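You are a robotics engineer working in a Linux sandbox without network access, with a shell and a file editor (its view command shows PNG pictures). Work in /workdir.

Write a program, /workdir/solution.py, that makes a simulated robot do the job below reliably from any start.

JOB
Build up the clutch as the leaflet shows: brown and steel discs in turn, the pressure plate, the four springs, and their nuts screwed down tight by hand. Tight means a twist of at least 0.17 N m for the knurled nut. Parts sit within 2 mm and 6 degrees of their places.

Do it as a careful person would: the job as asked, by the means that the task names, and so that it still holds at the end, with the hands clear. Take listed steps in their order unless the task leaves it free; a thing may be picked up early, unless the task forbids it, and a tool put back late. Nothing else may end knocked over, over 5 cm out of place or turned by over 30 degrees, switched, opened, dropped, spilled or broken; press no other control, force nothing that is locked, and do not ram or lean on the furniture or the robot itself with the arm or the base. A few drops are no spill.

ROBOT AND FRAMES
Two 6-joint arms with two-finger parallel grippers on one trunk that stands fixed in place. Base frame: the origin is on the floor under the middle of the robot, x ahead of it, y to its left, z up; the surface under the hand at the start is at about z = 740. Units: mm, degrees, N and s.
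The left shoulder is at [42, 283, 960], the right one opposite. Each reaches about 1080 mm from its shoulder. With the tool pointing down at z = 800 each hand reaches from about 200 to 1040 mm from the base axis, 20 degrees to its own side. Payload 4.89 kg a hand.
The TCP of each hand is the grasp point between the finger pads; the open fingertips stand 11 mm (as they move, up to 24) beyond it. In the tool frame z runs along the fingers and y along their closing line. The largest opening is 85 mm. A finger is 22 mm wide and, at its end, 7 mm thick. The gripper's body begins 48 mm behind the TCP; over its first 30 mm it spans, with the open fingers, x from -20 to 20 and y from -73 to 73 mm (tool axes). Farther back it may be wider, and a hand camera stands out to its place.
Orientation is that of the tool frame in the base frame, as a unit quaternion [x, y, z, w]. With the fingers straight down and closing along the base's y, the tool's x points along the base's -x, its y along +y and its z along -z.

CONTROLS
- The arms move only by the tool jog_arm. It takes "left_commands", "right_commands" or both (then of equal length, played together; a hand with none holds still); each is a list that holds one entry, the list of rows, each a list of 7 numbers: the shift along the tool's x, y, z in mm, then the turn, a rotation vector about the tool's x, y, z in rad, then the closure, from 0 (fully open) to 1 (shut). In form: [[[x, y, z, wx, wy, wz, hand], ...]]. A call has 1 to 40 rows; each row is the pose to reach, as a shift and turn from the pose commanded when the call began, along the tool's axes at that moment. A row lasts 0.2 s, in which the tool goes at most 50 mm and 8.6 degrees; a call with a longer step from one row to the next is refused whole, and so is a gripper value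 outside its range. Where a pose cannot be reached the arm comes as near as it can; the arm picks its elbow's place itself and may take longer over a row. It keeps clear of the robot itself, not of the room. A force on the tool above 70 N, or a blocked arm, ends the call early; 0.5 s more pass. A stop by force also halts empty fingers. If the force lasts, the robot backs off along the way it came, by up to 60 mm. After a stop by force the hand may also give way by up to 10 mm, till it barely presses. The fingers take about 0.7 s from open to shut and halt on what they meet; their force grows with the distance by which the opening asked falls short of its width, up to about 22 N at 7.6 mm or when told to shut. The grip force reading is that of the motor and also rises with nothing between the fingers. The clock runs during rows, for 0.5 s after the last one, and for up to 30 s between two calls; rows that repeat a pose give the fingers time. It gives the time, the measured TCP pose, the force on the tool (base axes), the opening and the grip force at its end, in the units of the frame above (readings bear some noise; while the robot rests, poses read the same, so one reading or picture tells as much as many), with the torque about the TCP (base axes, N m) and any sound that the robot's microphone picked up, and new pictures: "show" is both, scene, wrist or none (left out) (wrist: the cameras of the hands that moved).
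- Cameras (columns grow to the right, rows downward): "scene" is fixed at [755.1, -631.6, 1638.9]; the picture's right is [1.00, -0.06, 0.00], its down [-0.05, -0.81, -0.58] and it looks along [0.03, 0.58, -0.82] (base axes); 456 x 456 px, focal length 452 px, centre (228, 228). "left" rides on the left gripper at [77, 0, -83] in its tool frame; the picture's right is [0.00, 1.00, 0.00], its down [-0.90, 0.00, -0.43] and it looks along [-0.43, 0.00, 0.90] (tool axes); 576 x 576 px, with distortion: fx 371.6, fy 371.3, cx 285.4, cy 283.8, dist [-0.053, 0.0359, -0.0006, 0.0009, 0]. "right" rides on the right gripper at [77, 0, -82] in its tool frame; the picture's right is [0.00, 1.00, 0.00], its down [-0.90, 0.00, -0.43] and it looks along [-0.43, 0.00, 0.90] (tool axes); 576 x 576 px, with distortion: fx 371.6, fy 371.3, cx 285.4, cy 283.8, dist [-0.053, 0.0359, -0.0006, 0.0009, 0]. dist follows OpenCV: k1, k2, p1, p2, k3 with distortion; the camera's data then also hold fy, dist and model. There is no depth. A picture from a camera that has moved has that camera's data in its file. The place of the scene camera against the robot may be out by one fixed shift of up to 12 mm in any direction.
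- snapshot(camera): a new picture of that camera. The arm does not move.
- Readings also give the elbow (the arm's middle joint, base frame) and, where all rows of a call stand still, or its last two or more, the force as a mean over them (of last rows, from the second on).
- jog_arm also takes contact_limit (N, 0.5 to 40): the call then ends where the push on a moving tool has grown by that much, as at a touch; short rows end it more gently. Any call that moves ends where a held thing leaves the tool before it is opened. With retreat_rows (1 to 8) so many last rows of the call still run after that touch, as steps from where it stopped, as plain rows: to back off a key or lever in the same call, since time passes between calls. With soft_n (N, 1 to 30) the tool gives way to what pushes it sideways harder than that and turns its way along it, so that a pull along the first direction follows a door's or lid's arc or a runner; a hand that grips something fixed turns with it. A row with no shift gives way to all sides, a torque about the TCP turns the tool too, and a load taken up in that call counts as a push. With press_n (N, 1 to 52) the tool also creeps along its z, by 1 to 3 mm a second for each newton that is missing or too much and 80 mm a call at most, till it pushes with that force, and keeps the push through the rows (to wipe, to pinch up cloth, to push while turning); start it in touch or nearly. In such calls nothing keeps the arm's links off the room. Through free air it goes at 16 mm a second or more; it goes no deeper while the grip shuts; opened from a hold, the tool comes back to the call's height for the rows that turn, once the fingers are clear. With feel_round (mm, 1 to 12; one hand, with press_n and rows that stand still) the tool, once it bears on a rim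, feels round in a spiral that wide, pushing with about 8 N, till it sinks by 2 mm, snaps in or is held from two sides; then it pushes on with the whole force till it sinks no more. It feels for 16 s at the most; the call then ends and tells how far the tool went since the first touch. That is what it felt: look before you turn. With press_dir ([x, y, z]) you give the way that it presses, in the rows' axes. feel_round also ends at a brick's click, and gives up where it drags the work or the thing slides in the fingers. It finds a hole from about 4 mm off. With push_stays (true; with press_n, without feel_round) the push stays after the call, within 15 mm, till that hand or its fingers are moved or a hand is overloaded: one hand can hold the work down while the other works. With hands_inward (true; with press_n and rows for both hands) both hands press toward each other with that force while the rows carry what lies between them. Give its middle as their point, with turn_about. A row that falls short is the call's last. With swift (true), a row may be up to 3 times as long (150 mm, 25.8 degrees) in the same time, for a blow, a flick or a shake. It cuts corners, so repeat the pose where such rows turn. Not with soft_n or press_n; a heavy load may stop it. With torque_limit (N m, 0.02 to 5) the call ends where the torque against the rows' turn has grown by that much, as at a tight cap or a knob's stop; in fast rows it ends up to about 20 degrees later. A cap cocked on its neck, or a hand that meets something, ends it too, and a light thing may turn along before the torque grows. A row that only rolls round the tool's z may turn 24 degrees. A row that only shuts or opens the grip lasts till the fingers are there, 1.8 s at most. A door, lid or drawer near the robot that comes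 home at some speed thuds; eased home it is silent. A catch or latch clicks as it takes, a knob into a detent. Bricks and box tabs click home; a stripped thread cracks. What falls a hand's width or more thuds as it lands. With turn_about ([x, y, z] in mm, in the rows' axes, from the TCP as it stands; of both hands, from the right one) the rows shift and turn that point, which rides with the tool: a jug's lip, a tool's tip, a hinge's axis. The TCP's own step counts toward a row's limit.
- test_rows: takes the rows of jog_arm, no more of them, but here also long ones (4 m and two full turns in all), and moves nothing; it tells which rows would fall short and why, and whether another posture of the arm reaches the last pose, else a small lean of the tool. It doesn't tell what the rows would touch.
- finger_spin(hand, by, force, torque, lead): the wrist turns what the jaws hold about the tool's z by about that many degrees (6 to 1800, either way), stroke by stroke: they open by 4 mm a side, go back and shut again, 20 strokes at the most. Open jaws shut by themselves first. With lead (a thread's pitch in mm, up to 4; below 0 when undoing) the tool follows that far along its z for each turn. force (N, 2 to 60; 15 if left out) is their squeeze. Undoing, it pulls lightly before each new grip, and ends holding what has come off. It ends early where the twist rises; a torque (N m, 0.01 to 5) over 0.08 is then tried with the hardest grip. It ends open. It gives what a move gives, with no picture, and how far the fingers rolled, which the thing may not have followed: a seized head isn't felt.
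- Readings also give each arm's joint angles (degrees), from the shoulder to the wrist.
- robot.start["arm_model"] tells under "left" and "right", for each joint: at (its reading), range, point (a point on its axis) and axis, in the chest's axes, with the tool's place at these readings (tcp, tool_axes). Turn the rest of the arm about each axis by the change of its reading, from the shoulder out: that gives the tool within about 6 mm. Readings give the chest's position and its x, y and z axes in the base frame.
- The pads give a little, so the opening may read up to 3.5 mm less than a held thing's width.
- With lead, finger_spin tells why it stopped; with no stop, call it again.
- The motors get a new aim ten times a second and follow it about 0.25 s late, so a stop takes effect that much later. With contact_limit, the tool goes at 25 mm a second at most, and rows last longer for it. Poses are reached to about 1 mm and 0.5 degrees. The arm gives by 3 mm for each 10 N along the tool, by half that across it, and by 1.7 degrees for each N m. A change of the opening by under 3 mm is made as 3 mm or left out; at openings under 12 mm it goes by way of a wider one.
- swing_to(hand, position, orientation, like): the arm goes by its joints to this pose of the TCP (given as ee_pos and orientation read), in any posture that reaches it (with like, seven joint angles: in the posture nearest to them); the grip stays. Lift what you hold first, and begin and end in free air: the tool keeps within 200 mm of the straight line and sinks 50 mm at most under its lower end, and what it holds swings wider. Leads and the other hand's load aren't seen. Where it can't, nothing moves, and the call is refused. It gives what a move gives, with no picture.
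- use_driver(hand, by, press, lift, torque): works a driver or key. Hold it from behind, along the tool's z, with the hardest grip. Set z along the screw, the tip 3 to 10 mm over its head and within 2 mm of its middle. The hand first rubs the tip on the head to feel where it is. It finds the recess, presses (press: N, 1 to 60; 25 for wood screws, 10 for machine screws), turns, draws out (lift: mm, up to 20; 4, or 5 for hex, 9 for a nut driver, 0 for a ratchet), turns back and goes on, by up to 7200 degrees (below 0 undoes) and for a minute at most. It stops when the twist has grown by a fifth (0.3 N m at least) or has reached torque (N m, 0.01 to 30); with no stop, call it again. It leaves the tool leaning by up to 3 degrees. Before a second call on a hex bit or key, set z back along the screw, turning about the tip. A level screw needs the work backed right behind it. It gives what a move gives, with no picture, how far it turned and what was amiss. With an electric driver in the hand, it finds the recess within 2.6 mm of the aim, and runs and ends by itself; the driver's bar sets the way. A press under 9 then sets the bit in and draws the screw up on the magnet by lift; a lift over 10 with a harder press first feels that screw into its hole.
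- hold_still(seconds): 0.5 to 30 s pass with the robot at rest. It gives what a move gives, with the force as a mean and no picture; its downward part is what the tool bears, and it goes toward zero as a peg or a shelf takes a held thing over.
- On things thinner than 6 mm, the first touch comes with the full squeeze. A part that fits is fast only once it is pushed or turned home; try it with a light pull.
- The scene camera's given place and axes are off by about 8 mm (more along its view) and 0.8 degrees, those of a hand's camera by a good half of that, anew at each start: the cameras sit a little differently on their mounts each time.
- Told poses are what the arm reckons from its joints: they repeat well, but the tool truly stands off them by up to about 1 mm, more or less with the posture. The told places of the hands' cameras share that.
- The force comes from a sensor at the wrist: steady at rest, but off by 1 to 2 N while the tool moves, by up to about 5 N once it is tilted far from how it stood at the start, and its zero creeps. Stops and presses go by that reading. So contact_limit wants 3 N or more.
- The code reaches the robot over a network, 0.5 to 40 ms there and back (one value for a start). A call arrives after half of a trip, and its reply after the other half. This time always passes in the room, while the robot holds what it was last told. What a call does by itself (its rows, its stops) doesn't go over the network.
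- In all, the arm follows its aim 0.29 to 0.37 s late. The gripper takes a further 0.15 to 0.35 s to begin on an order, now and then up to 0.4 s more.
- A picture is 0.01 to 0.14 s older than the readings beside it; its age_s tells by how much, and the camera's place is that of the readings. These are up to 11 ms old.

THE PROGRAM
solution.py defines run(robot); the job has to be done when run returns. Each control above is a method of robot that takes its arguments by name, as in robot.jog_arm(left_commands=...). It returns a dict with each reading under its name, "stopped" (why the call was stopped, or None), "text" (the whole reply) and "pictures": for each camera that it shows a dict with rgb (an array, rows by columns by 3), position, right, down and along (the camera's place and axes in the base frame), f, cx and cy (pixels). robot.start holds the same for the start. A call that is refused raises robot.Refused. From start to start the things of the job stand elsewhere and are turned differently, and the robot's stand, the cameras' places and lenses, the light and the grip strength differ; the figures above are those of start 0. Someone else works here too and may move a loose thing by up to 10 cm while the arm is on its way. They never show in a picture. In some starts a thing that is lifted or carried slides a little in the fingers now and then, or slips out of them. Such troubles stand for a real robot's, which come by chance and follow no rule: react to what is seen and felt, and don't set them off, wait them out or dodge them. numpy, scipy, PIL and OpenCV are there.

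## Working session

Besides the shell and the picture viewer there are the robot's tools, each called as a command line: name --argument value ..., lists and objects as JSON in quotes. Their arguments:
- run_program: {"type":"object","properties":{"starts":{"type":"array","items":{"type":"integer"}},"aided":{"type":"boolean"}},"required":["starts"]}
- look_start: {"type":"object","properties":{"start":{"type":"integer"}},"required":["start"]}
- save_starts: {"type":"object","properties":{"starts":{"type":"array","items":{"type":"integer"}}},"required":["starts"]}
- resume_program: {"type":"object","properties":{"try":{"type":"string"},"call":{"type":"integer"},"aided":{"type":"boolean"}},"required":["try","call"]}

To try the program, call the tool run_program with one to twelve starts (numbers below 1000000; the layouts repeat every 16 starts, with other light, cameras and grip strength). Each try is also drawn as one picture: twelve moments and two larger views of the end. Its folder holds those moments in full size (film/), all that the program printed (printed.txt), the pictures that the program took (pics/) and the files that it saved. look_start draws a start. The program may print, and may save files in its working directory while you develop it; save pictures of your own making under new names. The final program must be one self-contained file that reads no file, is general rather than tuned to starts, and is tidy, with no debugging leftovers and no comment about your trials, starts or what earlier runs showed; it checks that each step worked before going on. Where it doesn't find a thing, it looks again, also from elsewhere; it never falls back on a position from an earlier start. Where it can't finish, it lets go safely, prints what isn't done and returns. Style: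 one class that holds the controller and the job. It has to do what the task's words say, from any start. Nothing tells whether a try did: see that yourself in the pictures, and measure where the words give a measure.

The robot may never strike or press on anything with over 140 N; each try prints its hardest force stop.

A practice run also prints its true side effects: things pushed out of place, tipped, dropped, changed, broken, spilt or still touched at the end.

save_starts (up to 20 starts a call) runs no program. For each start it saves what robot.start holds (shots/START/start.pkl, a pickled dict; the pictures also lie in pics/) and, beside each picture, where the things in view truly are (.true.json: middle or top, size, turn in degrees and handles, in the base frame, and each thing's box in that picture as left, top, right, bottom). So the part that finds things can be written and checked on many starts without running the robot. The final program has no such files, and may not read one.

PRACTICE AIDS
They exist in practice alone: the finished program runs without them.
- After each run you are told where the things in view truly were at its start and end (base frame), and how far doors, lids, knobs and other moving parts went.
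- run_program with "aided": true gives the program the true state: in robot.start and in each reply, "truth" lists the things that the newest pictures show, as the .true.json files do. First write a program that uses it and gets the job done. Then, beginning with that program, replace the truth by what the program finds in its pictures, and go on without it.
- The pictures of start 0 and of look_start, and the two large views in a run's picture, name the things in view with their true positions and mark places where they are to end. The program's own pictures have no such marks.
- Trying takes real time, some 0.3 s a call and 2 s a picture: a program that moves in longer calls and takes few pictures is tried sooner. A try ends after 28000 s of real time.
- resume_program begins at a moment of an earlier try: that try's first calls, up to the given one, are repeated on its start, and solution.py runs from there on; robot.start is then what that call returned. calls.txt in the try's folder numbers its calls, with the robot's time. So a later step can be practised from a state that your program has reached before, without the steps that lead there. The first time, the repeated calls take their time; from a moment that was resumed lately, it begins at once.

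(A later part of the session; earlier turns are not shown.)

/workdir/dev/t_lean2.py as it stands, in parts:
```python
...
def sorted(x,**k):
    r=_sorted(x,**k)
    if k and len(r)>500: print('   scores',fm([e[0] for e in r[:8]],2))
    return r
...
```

run_program --starts '[44,45,46,47,48,49,50,51,52,53,54,55]'

```text
start 44: the program ran to its end; ended at 2032 s after 507 calls; force stops 0; side effects: none; picture: runs/027_start44/film.png
truly, at the start (base frame, mm): lined friction disc middle [708.0, 247.0, 754.0], turned -82.0 degrees; plain steel disc middle [700.0, 428.0, 753.0], turned -71.0 degrees; lined friction disc middle [886.0, -147.0, 754.0], turned -101.0 degrees; plain steel disc middle [886.0, 247.0, 753.0], turned -86.0 degrees; lined friction disc middle [886.0, 425.0, 754.0], turned -73.0 degrees; pressure plate middle [880.0, -388.0, 755.0], turned -149.0 degrees; coil spring middle [647.0, -21.0, 754.0], turned -73.0 degrees; coil spring middle [770.0, -163.0, 754.0], turned 159.0 degrees; coil spring middle [686.0, -142.0, 754.0], turned -5.0 degrees; coil spring middle [763.0, -337.0, 754.0], turned 85.0 degrees; knurled nut middle [694.0, -1.0, 746.0], turned -103.0 degrees; knurled nut middle [679.0, -212.0, 746.0], turned -86.0 degrees; knurled nut middle [718.0, -326.0, 746.0], turned 97.0 degrees; knurled nut middle [641.0, -312.0, 746.0], turned 108.0 degrees
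truly, at the end (base frame, mm): lined friction disc middle [830.0, 50.0, 793.0], turned -90.0 degrees; lined friction disc middle [830.0, 50.0, 798.0], turned -150.0 degrees; lined friction disc middle [830.0, 50.0, 788.0], turned -60.0 degrees; pressure plate middle [830.0, 49.0, 815.0], turned -90.0 degrees; coil spring middle [855.0, 74.0, 824.0], turned -61.0 degrees; coil spring middle [855.0, 25.0, 824.0], turned 173.0 degrees; coil spring middle [805.0, 25.0, 824.0], turned 8.0 degrees; coil spring middle [804.0, 74.0, 824.0], turned 126.0 degrees; knurled nut middle [855.0, 74.0, 844.0], turned -78.0 degrees; knurled nut middle [855.0, 25.0, 844.0], turned -56.0 degrees; knurled nut middle [805.0, 74.0, 844.0], turned 117.0 degrees; knurled nut middle [805.0, 25.0, 844.0], turned 144.0 degrees
Nut 1 is down and tight at 0.26 N m.
Nut 2 is down and tight at 0.26 N m.
Nut 3 is down and tight at 0.26 N m.
Nut 4 is down and tight at 0.26 N m.
The clutch is built up.

start 45: the program ran to its end; ended at 1464 s after 479 calls; force stops 0; side effects: none; picture: runs/027_start45/film.png
truly, at the start (base frame, mm): lined friction disc middle [758.0, 247.0, 754.0], turned -82.0 degrees; plain steel disc middle [758.0, 425.0, 753.0], turned -70.0 degrees; lined friction disc middle [936.0, -147.0, 754.0], turned -101.0 degrees; plain steel disc middle [936.0, 247.0, 753.0], turned -86.0 degrees; lined friction disc middle [1011.0, 425.0, 749.0], turned -73.0 degrees; pressure plate middle [968.0, -324.0, 755.0], turned -73.0 degrees; coil spring middle [684.0, 41.0, 754.0], turned -42.0 degrees; coil spring middle [727.0, -176.0, 754.0], turned 6.0 degrees; coil spring middle [823.0, -115.0, 754.0], turned 81.0 degrees; coil spring middle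 [819.0, -248.0, 754.0], turned -104.0 degrees; knurled nut middle [759.0, -58.0, 746.0], turned -26.0 degrees; knurled nut middle [709.0, -50.0, 746.0], turned -94.0 degrees; knurled nut middle [680.0, -210.0, 746.0], turned -158.0 degrees; knurled nut middle [817.0, -331.0, 746.0], turned 93.0 degrees
truly, at the end (base frame, mm): lined friction disc middle [880.0, 50.0, 788.0], turned -90.0 degrees; lined friction disc middle [880.0, 50.0, 798.0], turned -90.0 degrees; lined friction disc middle [880.0, 50.0, 793.0], turned -150.0 degrees; pressure plate middle [880.0, 50.0, 815.0], turned 0.0 degrees; coil spring middle [855.0, 24.0, 824.0], turned -54.0 degrees; coil spring middle [905.0, 75.0, 824.0], turned 21.0 degrees; coil spring middle [904.0, 26.0, 824.0], turned 89.0 degrees; coil spring middle [856.0, 74.0, 824.0], turned -71.0 degrees; knurled nut middle [905.0, 74.0, 844.0], turned 6.0 degrees; knurled nut middle [905.0, 25.0, 844.0], turned -41.0 degrees; knurled nut middle [855.0, 25.0, 844.0], turned -131.0 degrees; knurled nut middle [855.0, 74.0, 844.0], turned 146.0 degrees
Nut 1 is down and tight at 0.26 N m.
Nut 2 is down and tight at 0.26 N m.
Nut 3 is down and tight at 0.26 N m.
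Nut 4 is down and tight at 0.26 N m.
The clutch is built up.

start 46: the program ran to its end; ended at 1440 s after 469 calls; force stops 0; side effects: none; picture: runs/027_start46/film.png
truly, at the start (base frame, mm): lined friction disc middle [758.0, 247.0, 754.0], turned -82.0 degrees; plain steel disc middle [758.0, 425.0, 753.0], turned -70.0 degrees; lined friction disc middle [944.0, -153.0, 754.0], turned -100.0 degrees; plain steel disc middle [936.0, 247.0, 753.0], turned -86.0 degrees; lined friction disc middle [942.0, 423.0, 754.0], turned -77.0 degrees; pressure plate middle [939.0, -325.0, 755.0], turned -91.0 degrees; coil spring middle [766.0, 16.0, 754.0], turned 18.0 degrees; coil spring middle [726.0, -62.0, 754.0], turned -116.0 degrees; coil spring middle [779.0, -196.0, 754.0], turned 57.0 degrees; coil spring middle [830.0, -274.0, 754.0], turned 66.0 degrees; knurled nut middle [673.0, -59.0, 746.0], turned 129.0 degrees; knurled nut middle [728.0, -131.0, 746.0], turned -92.0 degrees; knurled nut middle [668.0, -217.0, 746.0], turned 17.0 degrees; knurled nut middle [719.0, -226.0, 746.0], turned -105.0 degrees
truly, at the end (base frame, mm): lined friction disc middle [880.0, 50.0, 793.0], turned -90.0 degrees; plain steel disc middle [880.0, 50.0, 796.0], turned -150.0 degrees; lined friction disc middle [880.0, 50.0, 798.0], turned -90.0 degrees; lined friction disc middle [880.0, 50.0, 788.0], turned -90.0 degrees; pressure plate middle [880.0, 50.0, 815.0], turned -90.0 degrees; coil spring middle [904.0, 75.0, 824.0], turned 18.0 degrees; coil spring middle [904.0, 26.0, 824.0], turned -102.0 degrees; coil spring middle [856.0, 26.0, 824.0], turned 66.0 degrees; coil spring middle [855.0, 75.0, 824.0], turned 93.0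 degrees; knurled nut middle [905.0, 75.0, 844.0], turned 155.0 degrees; knurled nut middle [905.0, 25.0, 844.0], turned -48.0 degrees; knurled nut middle [855.0, 25.0, 844.0], turned 40.0 degrees; knurled nut middle [855.0, 75.0, 844.0], turned -69.0 degrees
Nut 1 is down and tight at 0.26 N m.
Nut 2 is down and tight at 0.26 N m.
Nut 3 is down and tight at 0.26 N m.
Nut 4 is down and tight at 0.26 N m.
The clutch is built up.

start 47: the program ran to its end; ended at 1428 s after 457 calls; force stops 0; side effects: none; picture: runs/027_start47/film.png
truly, at the start (base frame, mm): lined friction disc middle [681.0, 396.0, 749.0], turned -84.0 degrees; plain steel disc middle [708.0, 575.0, 753.0], turned -70.0 degrees; lined friction disc middle [886.0, 3.0, 754.0], turned -101.0 degrees; plain steel disc middle [886.0, 397.0, 753.0], turned -86.0 degrees; lined friction disc middle [886.0, 575.0, 754.0], turned -73.0 degrees; pressure plate middle [972.0, -181.0, 755.0], turned -90.0 degrees; coil spring middle [731.0, 121.0, 754.0], turned -62.0 degrees; coil spring middle [693.0, 12.0, 754.0], turned 14.0 degrees; coil spring middle [751.0, -113.0, 754.0], turned 82.0 degrees; coil spring middle [907.0, -281.0, 754.0], turned 52.0 degrees; knurled nut middle [638.0, 83.0, 746.0], turned -178.0 degrees; knurled nut middle [768.0, 5.0, 746.0], turned 69.0 degrees; knurled nut middle [750.0, -42.0, 746.0], turned 80.0 degrees; knurled nut middle [642.0, -224.0, 746.0], turned 128.0 degrees
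truly, at the end (base frame, mm): lined friction disc middle [830.0, 199.0, 793.0], turned -90.0 degrees; lined friction disc middle [830.0, 200.0, 798.0], turned -90.0 degrees; plain steel disc middle [830.0, 200.0, 790.0], turned -89.0 degrees; lined friction disc middle [830.0, 200.0, 788.0], turned -90.0 degrees; pressure plate middle [831.0, 200.0, 815.0], turned -90.0 degrees; coil spring middle [805.0, 175.0, 824.0], turned -85.0 degrees; coil spring middle [855.0, 224.0, 824.0], turned 28.0 degrees; coil spring middle [855.0, 175.0, 824.0], turned 102.0 degrees; coil spring middle [805.0, 225.0, 824.0], turned 98.0 degrees; knurled nut middle [855.0, 175.0, 844.0], turned -128.0 degrees; knurled nut middle [805.0, 224.0, 844.0], turned 104.0 degrees; knurled nut middle [805.0, 175.0, 844.0], turned 93.0 degrees; knurled nut middle [855.0, 224.0, 844.0], turned 168.0 degrees
Nut 1 is down and tight at 0.26 N m.
Nut 2 is down and tight at 0.26 N m.
Nut 3 is down and tight at 0.26 N m.
Nut 4 is down and tight at 0.26 N m.
The clutch is built up.

start 48: the program ran to its end; ended at 1388 s after 453 calls; force stops 0; side effects: none; picture: runs/027_start48/film.png
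truly, at the start (base frame, mm): lined friction disc middle [680.0, 290.0, 753.0], turned -82.0 degrees; plain steel disc middle [704.0, 505.0, 753.0], turned -73.0 degrees; lined friction disc middle [923.0, -96.0, 749.0], turned -102.0 degrees; plain steel disc middle [886.0, 297.0, 753.0], turned -86.0 degrees; lined friction disc middle [886.0, 475.0, 754.0], turned -73.0 degrees; pressure plate middle [952.0, -358.0, 755.0], turned 15.0 degrees; coil spring middle [742.0, -59.0, 754.0], turned -112.0 degrees; coil spring middle [697.0, -55.0, 754.0], turned -37.0 degrees; coil spring middle [798.0, -108.0, 754.0], turned 113.0 degrees; coil spring middle [860.0, -238.0, 754.0], turned -132.0 degrees; knurled nut middle [729.0, 17.0, 746.0], turned 118.0 degrees; knurled nut middle [605.0, -85.0, 746.0], turned 155.0 degrees; knurled nut middle [769.0, -159.0, 746.0], turned 31.0 degrees; knurled nut middle [711.0, -302.0, 746.0], turned -149.0 degrees
truly, at the end (base frame, mm): lined friction disc middle [830.0, 100.0, 793.0], turned -60.0 degrees; plain steel disc middle [830.0, 100.0, 796.0], turned -90.0 degrees; lined friction disc middle [830.0, 100.0, 798.0], turned -150.0 degrees; lined friction disc middle [830.0, 100.0, 788.0], turned -90.0 degrees; pressure plate middle [830.0, 100.0, 815.0], turned 90.0 degrees; coil spring middle [854.0, 124.0, 824.0], turned -89.0 degrees; coil spring middle [854.0, 74.0, 824.0], turned -37.0 degrees; coil spring middle [805.0, 75.0, 824.0], turned 126.0 degrees; coil spring middle [806.0, 126.0, 824.0], turned -84.0 degrees; knurled nut middle [805.0, 75.0, 844.0], turned 110.0 degrees; knurled nut middle [855.0, 75.0, 844.0], turned -165.0 degrees; knurled nut middle [855.0, 124.0, 844.0], turned 59.0 degrees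; knurled nut middle [805.0, 124.0, 844.0], turned -101.0 degrees
Nut 1 is down and tight at 0.26 N m.
Nut 2 is down and tight at 0.26 N m.
Nut 3 is down and tight at 0.26 N m.
Nut 4 is down and tight at 0.26 N m.
The clutch is built up.

start 49: the program ran to its end; ended at 1545 s after 510 calls; force stops 0; side effects: none; picture: runs/027_start49/film.png
truly, at the start (base frame, mm): lined friction disc middle [758.0, 247.0, 754.0], turned -82.0 degrees; plain steel disc middle [758.0, 425.0, 753.0], turned -70.0 degrees; lined friction disc middle [942.0, -150.0, 754.0], turned -100.0 degrees; plain steel disc middle [936.0, 247.0, 753.0], turned -86.0 degrees; lined friction disc middle [936.0, 425.0, 754.0], turned -73.0 degrees; pressure plate middle [969.0, -369.0, 755.0], turned 11.0 degrees; coil spring middle [755.0, -101.0, 754.0], turned -112.0 degrees; coil spring middle [714.0, -129.0, 754.0], turned -90.0 degrees; coil spring middle [817.0, -206.0, 754.0], turned 44.0 degrees; coil spring middle [842.0, -337.0, 754.0], turned 60.0 degrees; knurled nut middle [665.0, -102.0, 746.0], turned -163.0 degrees; knurled nut middle [781.0, -161.0, 746.0], turned -3.0 degrees; knurled nut middle [683.0, -319.0, 746.0], turned -159.0 degrees; knurled nut middle [766.0, -340.0, 746.0], turned -160.0 degrees
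truly, at the end (base frame, mm): lined friction disc middle [880.0, 50.0, 793.0], turned -90.0 degrees; plain steel disc middle [880.0, 50.0, 796.0], turned -150.0 degrees; lined friction disc middle [880.0, 50.0, 798.0], turned -60.0 degrees; lined friction disc middle [880.0, 49.0, 788.0], turned -90.0 degrees; pressure plate middle [880.0, 49.0, 815.0], turned 90.0 degrees; coil spring middle [905.0, 75.0, 824.0], turned -119.0 degrees; coil spring middle [904.0, 26.0, 824.0], turned -79.0 degrees; coil spring middle [854.0, 24.0, 824.0], turned 124.0 degrees; coil spring middle [855.0, 74.0, 824.0], turned 86.0 degrees; knurled nut middle [905.0, 74.0, 844.0], turned -114.0 degrees; knurled nut middle [905.0, 25.0, 844.0], turned 49.0 degrees; knurled nut middle [855.0, 25.0, 844.0], turned 107.0 degrees; knurled nut middle [855.0, 74.0, 844.0], turned -113.0 degrees
Nut 1 is down and tight at 0.26 N m.
Nut 2 is down and tight at 0.26 N m.
Nut 3 is down and tight at 0.26 N m.
Nut 4 is down and tight at 0.26 N m.
The clutch is built up.

start 50: the program ran to its end; ended at 1501 s after 469 calls; force stops 0; side effects: none; picture: runs/027_start50/film.png
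truly, at the start (base frame, mm): lined friction disc middle [708.0, 297.0, 754.0], turned -82.0 degrees; plain steel disc middle [680.0, 481.0, 752.0], turned -70.0 degrees; lined friction disc middle [882.0, -103.0, 754.0], turned -102.0 degrees; plain steel disc middle [886.0, 297.0, 753.0], turned -86.0 degrees; lined friction disc middle [886.0, 475.0, 754.0], turned -73.0 degrees; pressure plate middle [875.0, -421.0, 755.0], turned 119.0 degrees; coil spring middle [710.0, 90.0, 754.0], turned -102.0 degrees; coil spring middle [629.0, -22.0, 754.0], turned -142.0 degrees; coil spring middle [708.0, -78.0, 754.0], turned 37.0 degrees; coil spring middle [809.0, -257.0, 754.0], turned -126.0 degrees; knurled nut middle [737.0, -174.0, 746.0], turned 65.0 degrees; knurled nut middle [637.0, -206.0, 746.0], turned -14.0 degrees; knurled nut middle [661.0, -159.0, 746.0], turned -96.0 degrees; knurled nut middle [750.0, -231.0, 746.0], turned 16.0 degrees
truly, at the end (base frame, mm): lined friction disc middle [830.0, 100.0, 793.0], turned -90.0 degrees; plain steel disc middle [830.0, 100.0, 796.0], turned -90.0 degrees; lined friction disc middle [830.0, 100.0, 798.0], turned 0.0 degrees; lined friction disc middle [830.0, 99.0, 788.0], turned -90.0 degrees; pressure plate middle [830.0, 100.0, 815.0], turned -180.0 degrees; coil spring middle [855.0, 75.0, 824.0], turned -81.0 degrees; coil spring middle [805.0, 75.0, 824.0], turned -135.0 degrees; coil spring middle [855.0, 125.0, 824.0], turned 58.0 degrees; coil spring middle [805.0, 123.0, 824.0], turned -72.0 degrees; knurled nut middle [855.0, 75.0, 844.0], turned 107.0 degrees; knurled nut middle [855.0, 124.0, 844.0], turned 10.0 degrees; knurled nut middle [805.0, 75.0, 844.0], turned -66.0 degrees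; knurled nut middle [805.0, 124.0, 844.0], turned 57.0 degrees
Nut 1 is down and tight at 0.26 N m.
Nut 2 is down and tight at 0.26 N m.
Nut 3 is down and tight at 0.26 N m.
Nut 4 is down and tight at 0.26 N m.
The clutch is built up.

start 51: the program ran to its end; ended at 2014 s after 504 calls; force stops 0; side effects: none; picture: runs/027_start51/film.png
truly, at the start (base frame, mm): lined friction disc middle [708.0, 247.0, 754.0], turned -82.0 degrees; plain steel disc middle [708.0, 425.0, 753.0], turned -70.0 degrees; lined friction disc middle [886.0, -147.0, 754.0], turned -101.0 degrees; plain steel disc middle [886.0, 247.0, 753.0], turned -86.0 degrees; lined friction disc middle [925.0, 463.0, 750.0], turned -69.0 degrees; pressure plate middle [885.0, -384.0, 755.0], turned -22.0 degrees; coil spring middle [632.0, -62.0, 754.0], turned -137.0 degrees; coil spring middle [627.0, -139.0, 754.0], turned 70.0 degrees; coil spring middle [715.0, -214.0, 754.0], turned 53.0 degrees; coil spring middle [733.0, -412.0, 754.0], turned 123.0 degrees; knurled nut middle [705.0, -152.0, 746.0], turned -80.0 degrees; knurled nut middle [605.0, -190.0, 746.0], turned 105.0 degrees; knurled nut middle [748.0, -323.0, 746.0], turned -37.0 degrees; knurled nut middle [619.0, -373.0, 746.0], turned -119.0 degrees
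truly, at the end (base frame, mm): lined friction disc middle [830.0, 50.0, 793.0], turned -90.0 degrees; plain steel disc middle [830.0, 50.0, 796.0], turned -150.0 degrees; lined friction disc middle [830.0, 50.0, 798.0], turned -150.0 degrees; lined friction disc middle [830.0, 50.0, 788.0], turned -90.0 degrees; pressure plate middle [830.0, 49.0, 815.0], turned 0.0 degrees; coil spring middle [855.0, 25.0, 824.0], turned -115.0 degrees; coil spring middle [855.0, 75.0, 824.0], turned 91.0 degrees; coil spring middle [805.0, 26.0, 824.0], turned 57.0 degrees; coil spring middle [804.0, 75.0, 824.0], turned 170.0 degrees; knurled nut middle [855.0, 25.0, 844.0], turned -41.0 degrees; knurled nut middle [855.0, 74.0, 844.0], turned 131.0 degrees; knurled nut middle [805.0, 74.0, 844.0], turned 17.0 degrees; knurled nut middle [805.0, 25.0, 844.0], turned -67.0 degrees
Nut 1 is down and tight at 0.26 N m.
Nut 2 is down and tight at 0.205 N m.
Nut 3 is down and tight at 0.23 N m.
Nut 4 is down and tight at 0.26 N m.
The clutch is built up.

start 52: the program ran to its end; ended at 2274 s after 484 calls; force stops 0; side effects: none; picture: runs/027_start52/film.png
truly, at the start (base frame, mm): lined friction disc middle [758.0, 347.0, 754.0], turned -82.0 degrees; plain steel disc middle [758.0, 530.0, 753.0], turned -70.0 degrees; lined friction disc middle [942.0, -52.0, 754.0], turned -104.0 degrees; plain steel disc middle [936.0, 347.0, 753.0], turned -86.0 degrees; lined friction disc middle [936.0, 525.0, 754.0], turned -73.0 degrees; pressure plate middle [969.0, -337.0, 755.0], turned -175.0 degrees; coil spring middle [799.0, 15.0, 754.0], turned -173.0 degrees; coil spring middle [779.0, -91.0, 754.0], turned -36.0 degrees; coil spring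 middle [740.0, -208.0, 754.0], turned -166.0 degrees; coil spring middle [778.0, -309.0, 754.0], turned -163.0 degrees; knurled nut middle [718.0, 143.0, 746.0], turned 119.0 degrees; knurled nut middle [755.0, -17.0, 746.0], turned -66.0 degrees; knurled nut middle [809.0, -191.0, 746.0], turned 76.0 degrees; knurled nut middle [734.0, -150.0, 746.0], turned -29.0 degrees
truly, at the end (base frame, mm): lined friction disc middle [880.0, 150.0, 793.0], turned -90.0 degrees; plain steel disc middle [880.0, 150.0, 796.0], turned -89.0 degrees; lined friction disc middle [880.0, 150.0, 798.0], turned -180.0 degrees; lined friction disc middle [880.0, 150.0, 788.0], turned -90.0 degrees; pressure plate middle [881.0, 149.0, 815.0], turned -90.0 degrees; coil spring middle [905.0, 175.0, 824.0], turned -163.0 degrees; coil spring middle [904.0, 125.0, 824.0], turned -21.0 degrees; coil spring middle [856.0, 126.0, 824.0], turned -142.0 degrees; coil spring middle [856.0, 174.0, 824.0], turned -110.0 degrees; knurled nut middle [905.0, 174.0, 844.0], turned 134.0 degrees; knurled nut middle [855.0, 125.0, 844.0], turned -40.0 degrees; knurled nut middle [855.0, 174.0, 844.0], turned 120.0 degrees; knurled nut middle [905.0, 125.0, 844.0], turned 30.0 degrees
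Nut 1 is down and tight at 0.23 N m.
Nut 2 is down and tight at 0.205 N m.
Nut 3 is down and tight at 0.23 N m.
Nut 4 is down and tight at 0.26 N m.
The clutch is built up.

start 53: the program ran to its end; ended at 1534 s after 512 calls; force stops 0; side effects: none; picture: runs/027_start53/film.png
truly, at the start (base frame, mm): lined friction disc middle [758.0, 247.0, 754.0], turned -82.0 degrees; plain steel disc middle [758.0, 425.0, 753.0], turned -70.0 degrees; lined friction disc middle [936.0, -147.0, 754.0], turned -101.0 degrees; plain steel disc middle [936.0, 247.0, 753.0], turned -86.0 degrees; lined friction disc middle [936.0, 425.0, 754.0], turned -73.0 degrees; pressure plate middle [933.0, -377.0, 755.0], turned -177.0 degrees; coil spring middle [658.0, -47.0, 754.0], turned 135.0 degrees; coil spring middle [789.0, -190.0, 754.0], turned 87.0 degrees; coil spring middle [772.0, -280.0, 754.0], turned 56.0 degrees; coil spring middle [775.0, -396.0, 754.0], turned -138.0 degrees; knurled nut middle [772.0, -100.0, 746.0], turned -137.0 degrees; knurled nut middle [740.0, -163.0, 746.0], turned 148.0 degrees; knurled nut middle [672.0, -307.0, 746.0], turned 118.0 degrees; knurled nut middle [707.0, -397.0, 746.0], turned 92.0 degrees
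truly, at the end (base frame, mm): lined friction disc middle [880.0, 50.0, 793.0], turned -90.0 degrees; plain steel disc middle [880.0, 50.0, 796.0], turned -150.0 degrees; lined friction disc middle [880.0, 50.0, 798.0], turned -60.0 degrees; lined friction disc middle [880.0, 50.0, 788.0], turned -60.0 degrees; pressure plate middle [880.0, 51.0, 815.0], turned 180.0 degrees; coil spring middle [904.0, 25.0, 824.0], turned 145.0 degrees; coil spring middle [904.0, 75.0, 824.0], turned 109.0 degrees; coil spring middle [855.0, 25.0, 824.0], turned 100.0 degrees; coil spring middle [856.0, 74.0, 824.0], turned -110.0 degrees; knurled nut middle [905.0, 74.0, 844.0], turned -111.0 degrees; knurled nut middle [905.0, 25.0, 844.0], turned -165.0 degrees; knurled nut middle [855.0, 25.0, 844.0], turned 153.0 degrees; knurled nut middle [855.0, 74.0, 844.0], turned 154.0 degrees
Nut 1 is down and tight at 0.26 N m.
Nut 2 is down and tight at 0.26 N m.
Nut 3 is down and tight at 0.26 N m.
Nut 4 is down and tight at 0.26 N m.
The clutch is built up.

start 54: the program ran to its end; ended at 1644 s after 505 calls; force stops 0; side effects: none; picture: runs/027_start54/film.png
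truly, at the start (base frame, mm): lined friction disc middle [708.0, 297.0, 754.0], turned -82.0 degrees; plain steel disc middle [708.0, 475.0, 753.0], turned -70.0 degrees; lined friction disc middle [886.0, -97.0, 754.0], turned -101.0 degrees; plain steel disc middle [886.0, 297.0, 753.0], turned -86.0 degrees; lined friction disc middle [886.0, 475.0, 754.0], turned -73.0 degrees; pressure plate middle [920.0, -287.0, 755.0], turned 99.0 degrees; coil spring middle [657.0, 22.0, 754.0], turned -96.0 degrees; coil spring middle [768.0, -63.0, 754.0], turned -14.0 degrees; coil spring middle [648.0, -100.0, 754.0], turned 68.0 degrees; coil spring middle [748.0, -248.0, 754.0], turned 173.0 degrees; knurled nut middle [722.0, -36.0, 746.0], turned 165.0 degrees; knurled nut middle [660.0, -32.0, 746.0], turned 159.0 degrees; knurled nut middle [796.0, -229.0, 746.0], turned 46.0 degrees; knurled nut middle [795.0, -371.0, 746.0], turned 22.0 degrees
truly, at the end (base frame, mm): lined friction disc middle [830.0, 100.0, 793.0], turned -90.0 degrees; plain steel disc middle [830.0, 100.0, 796.0], turned -150.0 degrees; lined friction disc middle [830.0, 99.0, 798.0], turned 0.0 degrees; lined friction disc middle [830.0, 99.0, 788.0], turned -90.0 degrees; pressure plate middle [830.0, 99.0, 815.0], turned -180.0 degrees; coil spring middle [805.0, 75.0, 824.0], turned -93.0 degrees; coil spring middle [855.0, 125.0, 824.0], turned 1.0 degrees; coil spring middle [855.0, 75.0, 824.0], turned 87.0 degrees; coil spring middle [806.0, 125.0, 824.0], turned 2.0 degrees; knurled nut middle [855.0, 124.0, 844.0], turned -165.0 degrees; knurled nut middle [855.0, 75.0, 844.0], turned -162.0 degrees; knurled nut middle [805.0, 75.0, 844.0], turned 105.0 degrees; knurled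 nut middle [805.0, 124.0, 844.0], turned 70.0 degrees
Nut 1 is down and tight at 0.26 N m.
Nut 2 is down and tight at 0.26 N m.
Nut 3 is down and tight at 0.26 N m.
Nut 4 is down and tight at 0.26 N m.
The clutch is built up.

start 55: the program ran to its end; ended at 1638 s after 483 calls; force stops 0; side effects: none; picture: runs/027_start55/film.png
truly, at the start (base frame, mm): lined friction disc middle [758.0, 297.0, 754.0], turned -82.0 degrees; plain steel disc middle [758.0, 475.0, 753.0], turned -70.0 degrees; lined friction disc middle [936.0, -97.0, 754.0], turned -101.0 degrees; plain steel disc middle [936.0, 297.0, 753.0], turned -86.0 degrees; lined friction disc middle [936.0, 475.0, 754.0], turned -73.0 degrees; pressure plate middle [906.0, -363.0, 755.0], turned -80.0 degrees; coil spring middle [815.0, -6.0, 754.0], turned -103.0 degrees; coil spring middle [686.0, -78.0, 754.0], turned 125.0 degrees; coil spring middle [885.0, -257.0, 754.0], turned 169.0 degrees; coil spring middle [682.0, -290.0, 754.0], turned -178.0 degrees; knurled nut middle [780.0, 75.0, 746.0], turned -89.0 degrees; knurled nut middle [662.0, -7.0, 746.0], turned -139.0 degrees; knurled nut middle [766.0, -150.0, 746.0], turned -81.0 degrees; knurled nut middle [755.0, -247.0, 746.0], turned -6.0 degrees
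truly, at the end (base frame, mm): lined friction disc middle [880.0, 100.0, 793.0], turned -90.0 degrees; plain steel disc middle [880.0, 100.0, 796.0], turned -151.0 degrees; lined friction disc middle [880.0, 99.0, 798.0], turned 180.0 degrees; lined friction disc middle [880.0, 100.0, 788.0], turned -90.0 degrees; pressure plate middle [880.0, 99.0, 815.0], turned 0.0 degrees; coil spring middle [855.0, 75.0, 824.0], turned -31.0 degrees; coil spring middle [905.0, 75.0, 824.0], turned 145.0 degrees; coil spring middle [855.0, 124.0, 824.0], turned -156.0 degrees; coil spring middle [905.0, 124.0, 824.0], turned -146.0 degrees; knurled nut middle [855.0, 124.0, 844.0], turned -76.0 degrees; knurled nut middle [905.0, 124.0, 844.0], turned -82.0 degrees; knurled nut middle [905.0, 75.0, 844.0], turned -26.0 degrees; knurled nut middle [855.0, 75.0, 844.0], turned 49.0 degrees
Nut 1 is down and tight at 0.26 N m.
Nut 2 is down and tight at 0.26 N m.
Nut 3 is down and tight at 0.26 N m.
Nut 4 is down and tight at 0.26 N m.
The clutch is built up.
```

View /workdir/runs/027_start50/film.png

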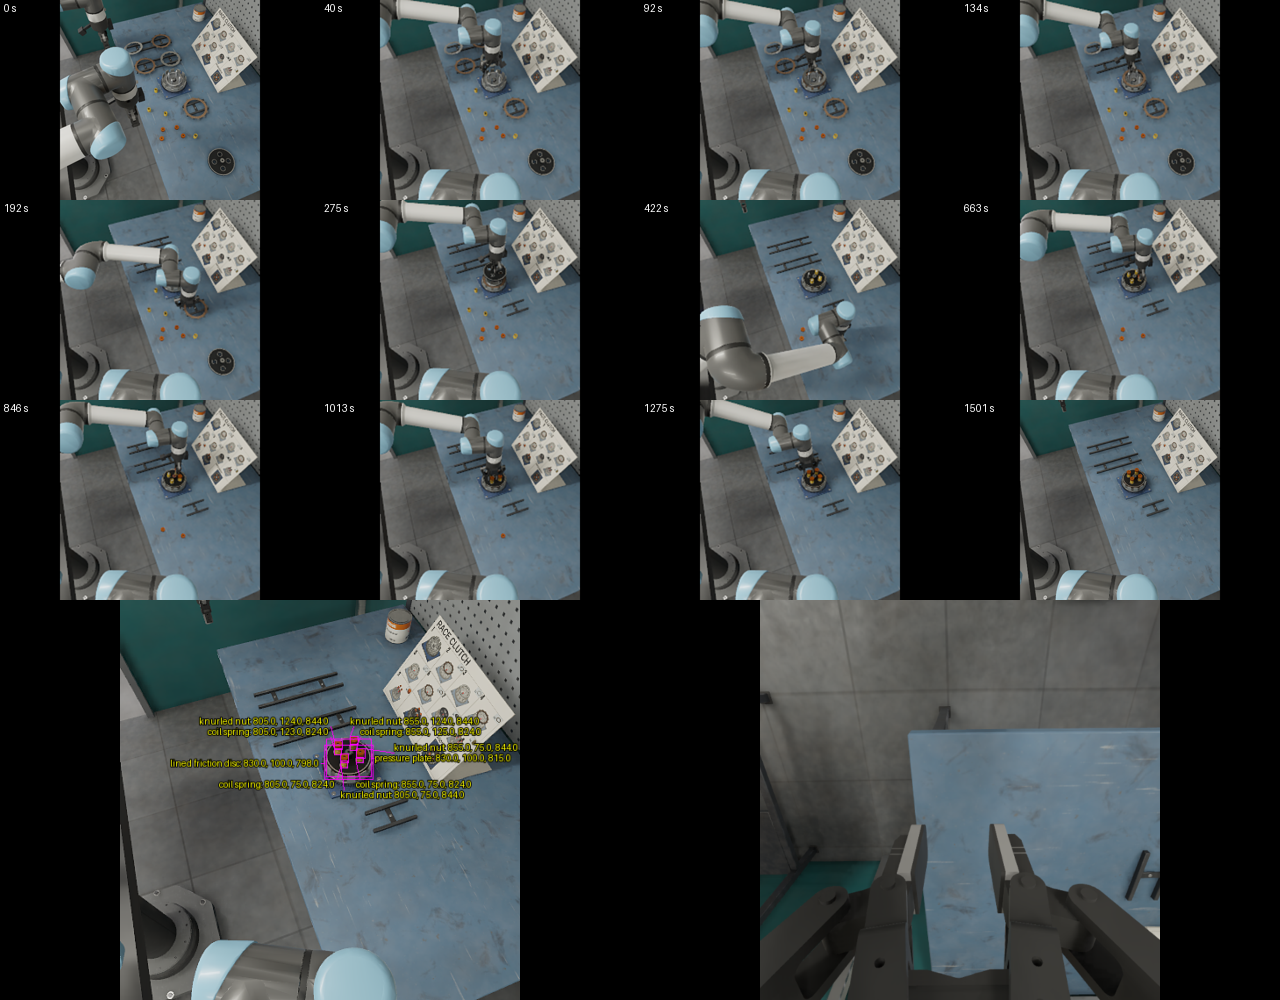

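```bash
cd /workdir && ls runs/027_start50 runs/027_start50/film && ls runs/027_start50/pics | tail -5 && cat runs/027_start50/printed.txt && ls runs/026_start5 && tail -3 runs/026_start5/log.txt | cut -c1-900
```

```text
runs/027_start50:
calls.txt
film
film.png
pics
printed.txt
solution.py

runs/027_start50/film:
00_0s.png
01_40s.png
02_92s.png
03_134s.png
04_192s.png
05_275s.png
06_422s.png
07_663s.png
08_846s.png
09_1013s.png
10_1275s.png
11_1501s.png
520_left.png
523_left.json
523_left.png
526_left.json
526_left.png
Nut 1 is down and tight at 0.26 N m.
Nut 2 is down and tight at 0.26 N m.
Nut 3 is down and tight at 0.26 N m.
Nut 4 is down and tight at 0.26 N m.
The clutch is built up.
calls.txt
film
film.png
log.txt
pics
printed.txt
solution.py
state_022.pkl
state_044.pkl
state_067.pkl
state_086.pkl
state_107.pkl
state_259.pkl
state_297.pkl
state_365.pkl
state_418.pkl
state_481.pkl
state_594.pkl
state_633.pkl
state_653.pkl
state_714.pkl
state_735.pkl
state_865.pkl
state_882.pkl
state_934.pkl
state_954.pkl
v003.pkl
v005.pkl
v008.pkl
v010.pkl
v012.pkl
v014.pkl
v016.pkl
v018.pkl
v020.pkl
v022.pkl
v024.pkl
v026.pkl
v031.pkl
v033.pkl
v039.pkl
v044.pkl
v046.pkl
v048.pkl
v055.pkl
v057.pkl
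v062.pkl
v067.pkl
v069.pkl
v071.pkl
v077.pkl
v079.pkl
v081.pkl
v086.pkl
v088.pkl
v090.pkl
v094.pkl
v096.pkl
v102.pkl
v107.pkl
v110.pkl
v112.pkl
v125.pkl
v128.pkl
v130.pkl
v138.pkl
v140.pkl
v150.pkl
v152.pkl
v158.pkl
v160.pkl
v167.pkl
v169.pkl
v178.pkl
v180.pkl
v187.pkl
v189.pkl
v196.pkl
v198.pkl
v205.pkl
v207.pkl
v215.pkl
v217.pkl
v224.pkl
v226.pkl
v235.pkl
v237.pkl
v244.pkl
v246.pkl
v250.pkl
v252.pkl
v254.pkl
v259.pkl
v262.pkl
v264.pkl
v274.pkl
v276.pkl
v282.pkl
v284.pkl
v290.pkl
v297.pkl
v299.pkl
v301.pkl
v305.pkl
v313.pkl
v315.pkl
v317.pkl
v327.pkl
v329.pkl
v335.pkl
v342.pkl
v344.pkl
v346.pkl
v351.pkl
v353.pkl
v358.pkl
v365.pkl
v367.pkl
v369.pkl
v374.pkl
v382.pkl
v386.pkl
v388.pkl
v399.pkl
v401.pkl
v407.pkl
v409.pkl
v411.pkl
v418.pkl
v422.pkl
v424.pkl
v435.pkl
v437.pkl
v441.pkl
v449.pkl
v451.pkl
v453.pkl
v463.pkl
v465.pkl
v469.pkl
v471.pkl
v474.pkl
v481.pkl
v485.pkl
v487.pkl
v497.pkl
v499.pkl
v503.pkl
v511.pkl
v513.pkl
v515.pkl
v519.pkl
v521.pkl
v524.pkl
v526.pkl
v528.pkl
v538.pkl
v540.pkl
v542.pkl
v544.pkl
v546.pkl
v550.pkl
v556.pkl
v560.pkl
v563.pkl
v575.pkl
v577.pkl
v582.pkl
v584.pkl
v587.pkl
v594.pkl
v596.pkl
v598.pkl
v604.pkl
v612.pkl
v614.pkl
v616.pkl
v620.pkl
v622.pkl
v624.pkl
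v633.pkl
v637.pkl
v640.pkl
v646.pkl
v649.pkl
v652.pkl
v656.pkl
v658.pkl
v664.pkl
v672.pkl
v674.pkl
v677.pkl
v688.pkl
v690.pkl
v697.pkl
v699.pkl
v705.pkl
v714.pkl
v718.pkl
v721.pkl
v728.pkl
v731.pkl
v734.pkl
v739.pkl
v741.pkl
v752.pkl
v754.pkl
v765.pkl
v767.pkl
v771.pkl
v779.pkl
v781.pkl
v783.pkl
v787.pkl
v789.pkl
v795.pkl
v806.pkl
v808.pkl
v810.pkl
v812.pkl
v814.pkl
v827.pkl
v829.pkl
v842.pkl
v844.pkl
v848.pkl
v850.pkl
v856.pkl
v865.pkl
v869.pkl
v872.pkl
v875.pkl
v878.pkl
v881.pkl
v886.pkl
v888.pkl
v899.pkl
v901.pkl
v905.pkl
v913.pkl
v915.pkl
v917.pkl
v921.pkl
v923.pkl
v925.pkl
v934.pkl
v938.pkl
v943.pkl
v946.pkl
v949.pkl
v952.pkl
953 f>tighten>move l 5  t2559 [855.2 74.4 909.3] F [-0.2 3.0 -2.7] M [-0.37 -0.04 -0.01] op 35.6 0.0 
954 park>hop>move l 17  t2563 [560.6 519.3 1081.3] F [0.4 1.3 -1.6] M [-0.11 0.03 -0.01] op 35.6 0.1 
== MARK 954 end
```

```bash
cd /workdir && python - <<'EOF'
import re,glob,numpy as np
off=[]
for f in sorted(glob.glob('runs/0[12]*_start*/log.txt')):
    L=[l for l in open(f) if ' LOOK ' in l]
    if not L: continue
    for m in re.finditer(r'sp\[(\S+) (\S+) (\S+)\]',L[-1]):
        x,y,z=map(float,m.groups())
        if 82<z<86 and abs(abs(x)-25)<5 and abs(abs(y)-25)<5: off.append((np.hypot(abs(x)-24.75,abs(y)-24.75),f))
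o=np.array([a for a,_ in off]); print(len(o),np.percentile(o,[50,90,99,100])); print(sorted(off)[-6:])
EOF
python - <<'EOF'
import cv2,glob
fs=sorted(glob.glob('/workdir/runs/027_start50/pics/*_left.png'))
print(fs[-12:])
import numpy as np
ims=[cv2.resize(cv2.imread(f)[150:470,130:450],None,fx=2,fy=2,interpolation=cv2.INTER_CUBIC) for f in (fs[-5],fs[-1])]
cv2.imwrite('/workdir/view/v.png',np.hstack(ims))
EOF
```

```text
137 [0.85146932 1.47130014 1.880865   2.27705951]
[(np.float64(1.7219175357722571), 'runs/019_start22/log.txt'), (np.float64(1.784656829757475), 'runs/019_start29/log.txt'), (np.float64(1.8179658962697844), 'runs/022_start3/log.txt'), (np.float64(1.839836949297411), 'runs/019_start28/log.txt'), (np.float64(1.9039432764659772), 'runs/022_start6/log.txt'), (np.float64(2.2770595073471402), 'runs/019_start29/log.txt')]
['/workdir/runs/027_start50/pics/479_left.png', '/workdir/runs/027_start50/pics/481_left.png', '/workdir/runs/027_start50/pics/485_left.png', '/workdir/runs/027_start50/pics/487_left.png', '/workdir/runs/027_start50/pics/493_left.png', '/workdir/runs/027_start50/pics/503_left.png', '/workdir/runs/027_start50/pics/508_left.png', '/workdir/runs/027_start50/pics/512_left.png', '/workdir/runs/027_start50/pics/515_left.png', '/workdir/runs/027_start50/pics/520_left.png', '/workdir/runs/027_start50/pics/523_left.png', '/workdir/runs/027_start50/pics/526_left.png']
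```

View /workdir/view/v.png

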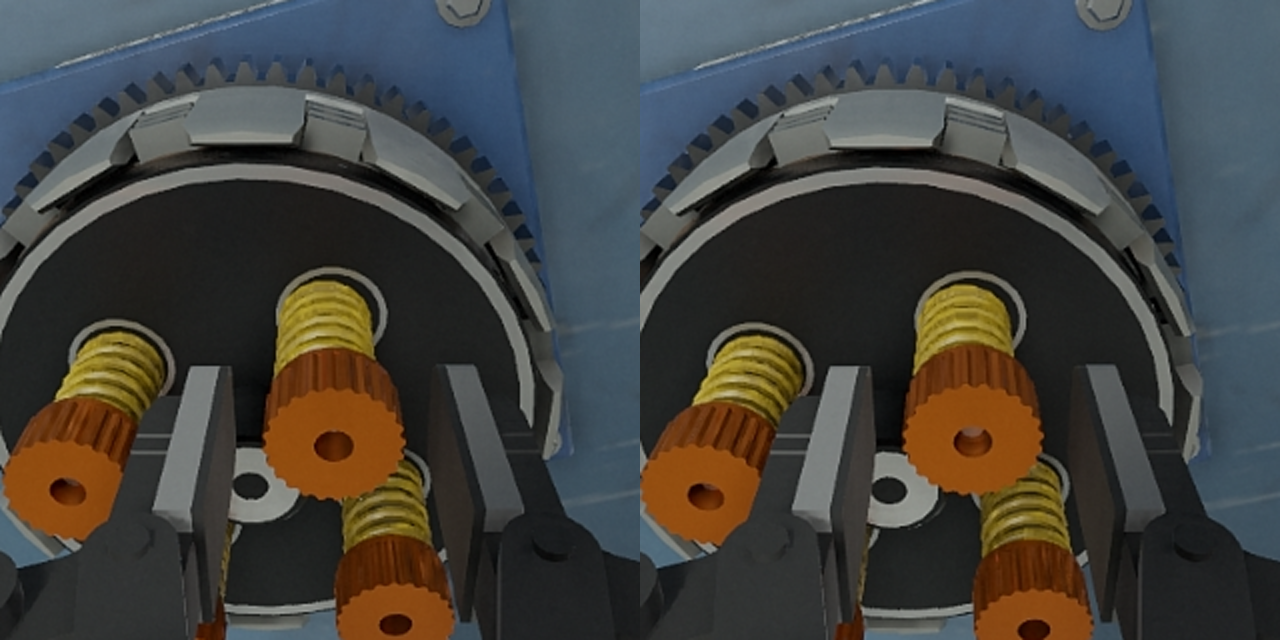

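```bash
cd /workdir && python - <<'EOF'
import re,glob,numpy as np,collections
cx,cy=collections.Counter(),collections.Counter(); nx,ny=collections.Counter(),collections.Counter(); S=[]
for f in sorted(glob.glob('runs/0[12]*_start*/log.txt')):
    L=[l for l in open(f) if ' LOOK ' in l]
    if not L: continue
    g=lambda k,lo,hi:np.array([v for v in ([float(a) for a in m.groups()] for m in re.finditer(k+r'\[(\S+) (\S+) (\S+)\]',L[-1])) if lo<v[2]<hi and abs(v[0])<30 and abs(v[1])<30]).reshape(-1,3)
    nu,sp=g('nu',102,108),g('sp',82,86)
    if len(nu)<4: continue
    x0=np.median(nu[:,0]-25*np.sign(nu[:,0])); y0=np.median(nu[nu[:,1]<0,1]+25)
    for a,A,B in ((sp,cx,cy),(nu,nx,ny)):
        for x,y,z in a: A[round(x-x0)]+=1; B[round(y-y0)]+=1
    S+=[(round(x-x0),round(y-y0)) for x,y,z in sp]
for n,c in (('spring x',cx),('spring y',cy),('nut x',nx),('nut y',ny)): print(n,sorted(c.items()))
# least distance from the post that each rounded value allows (posts at +-24.75, y middle -0.3)
d=[np.hypot(max(0,abs(x-24.75*np.sign(x))-.5),max(0,abs(y+.3-24.75*np.sign(y))-.5)) for x,y in S]
print(len(d),np.round(sorted(d)[-10:],2))
EOF
```

```text
spring x [(-26, 7), (-25, 35), (-24, 12), (24, 22), (25, 31), (26, 1)]
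spring y [(-26, 7), (-25, 39), (-24, 8), (23, 1), (24, 27), (25, 24), (26, 2)]
nut x [(-25, 54), (25, 54)]
nut y [(-25, 54), (24, 46), (25, 8)]
108 [0.75 0.75 0.75 0.75 0.75 0.75 0.75 0.98 1.05 1.05]
```

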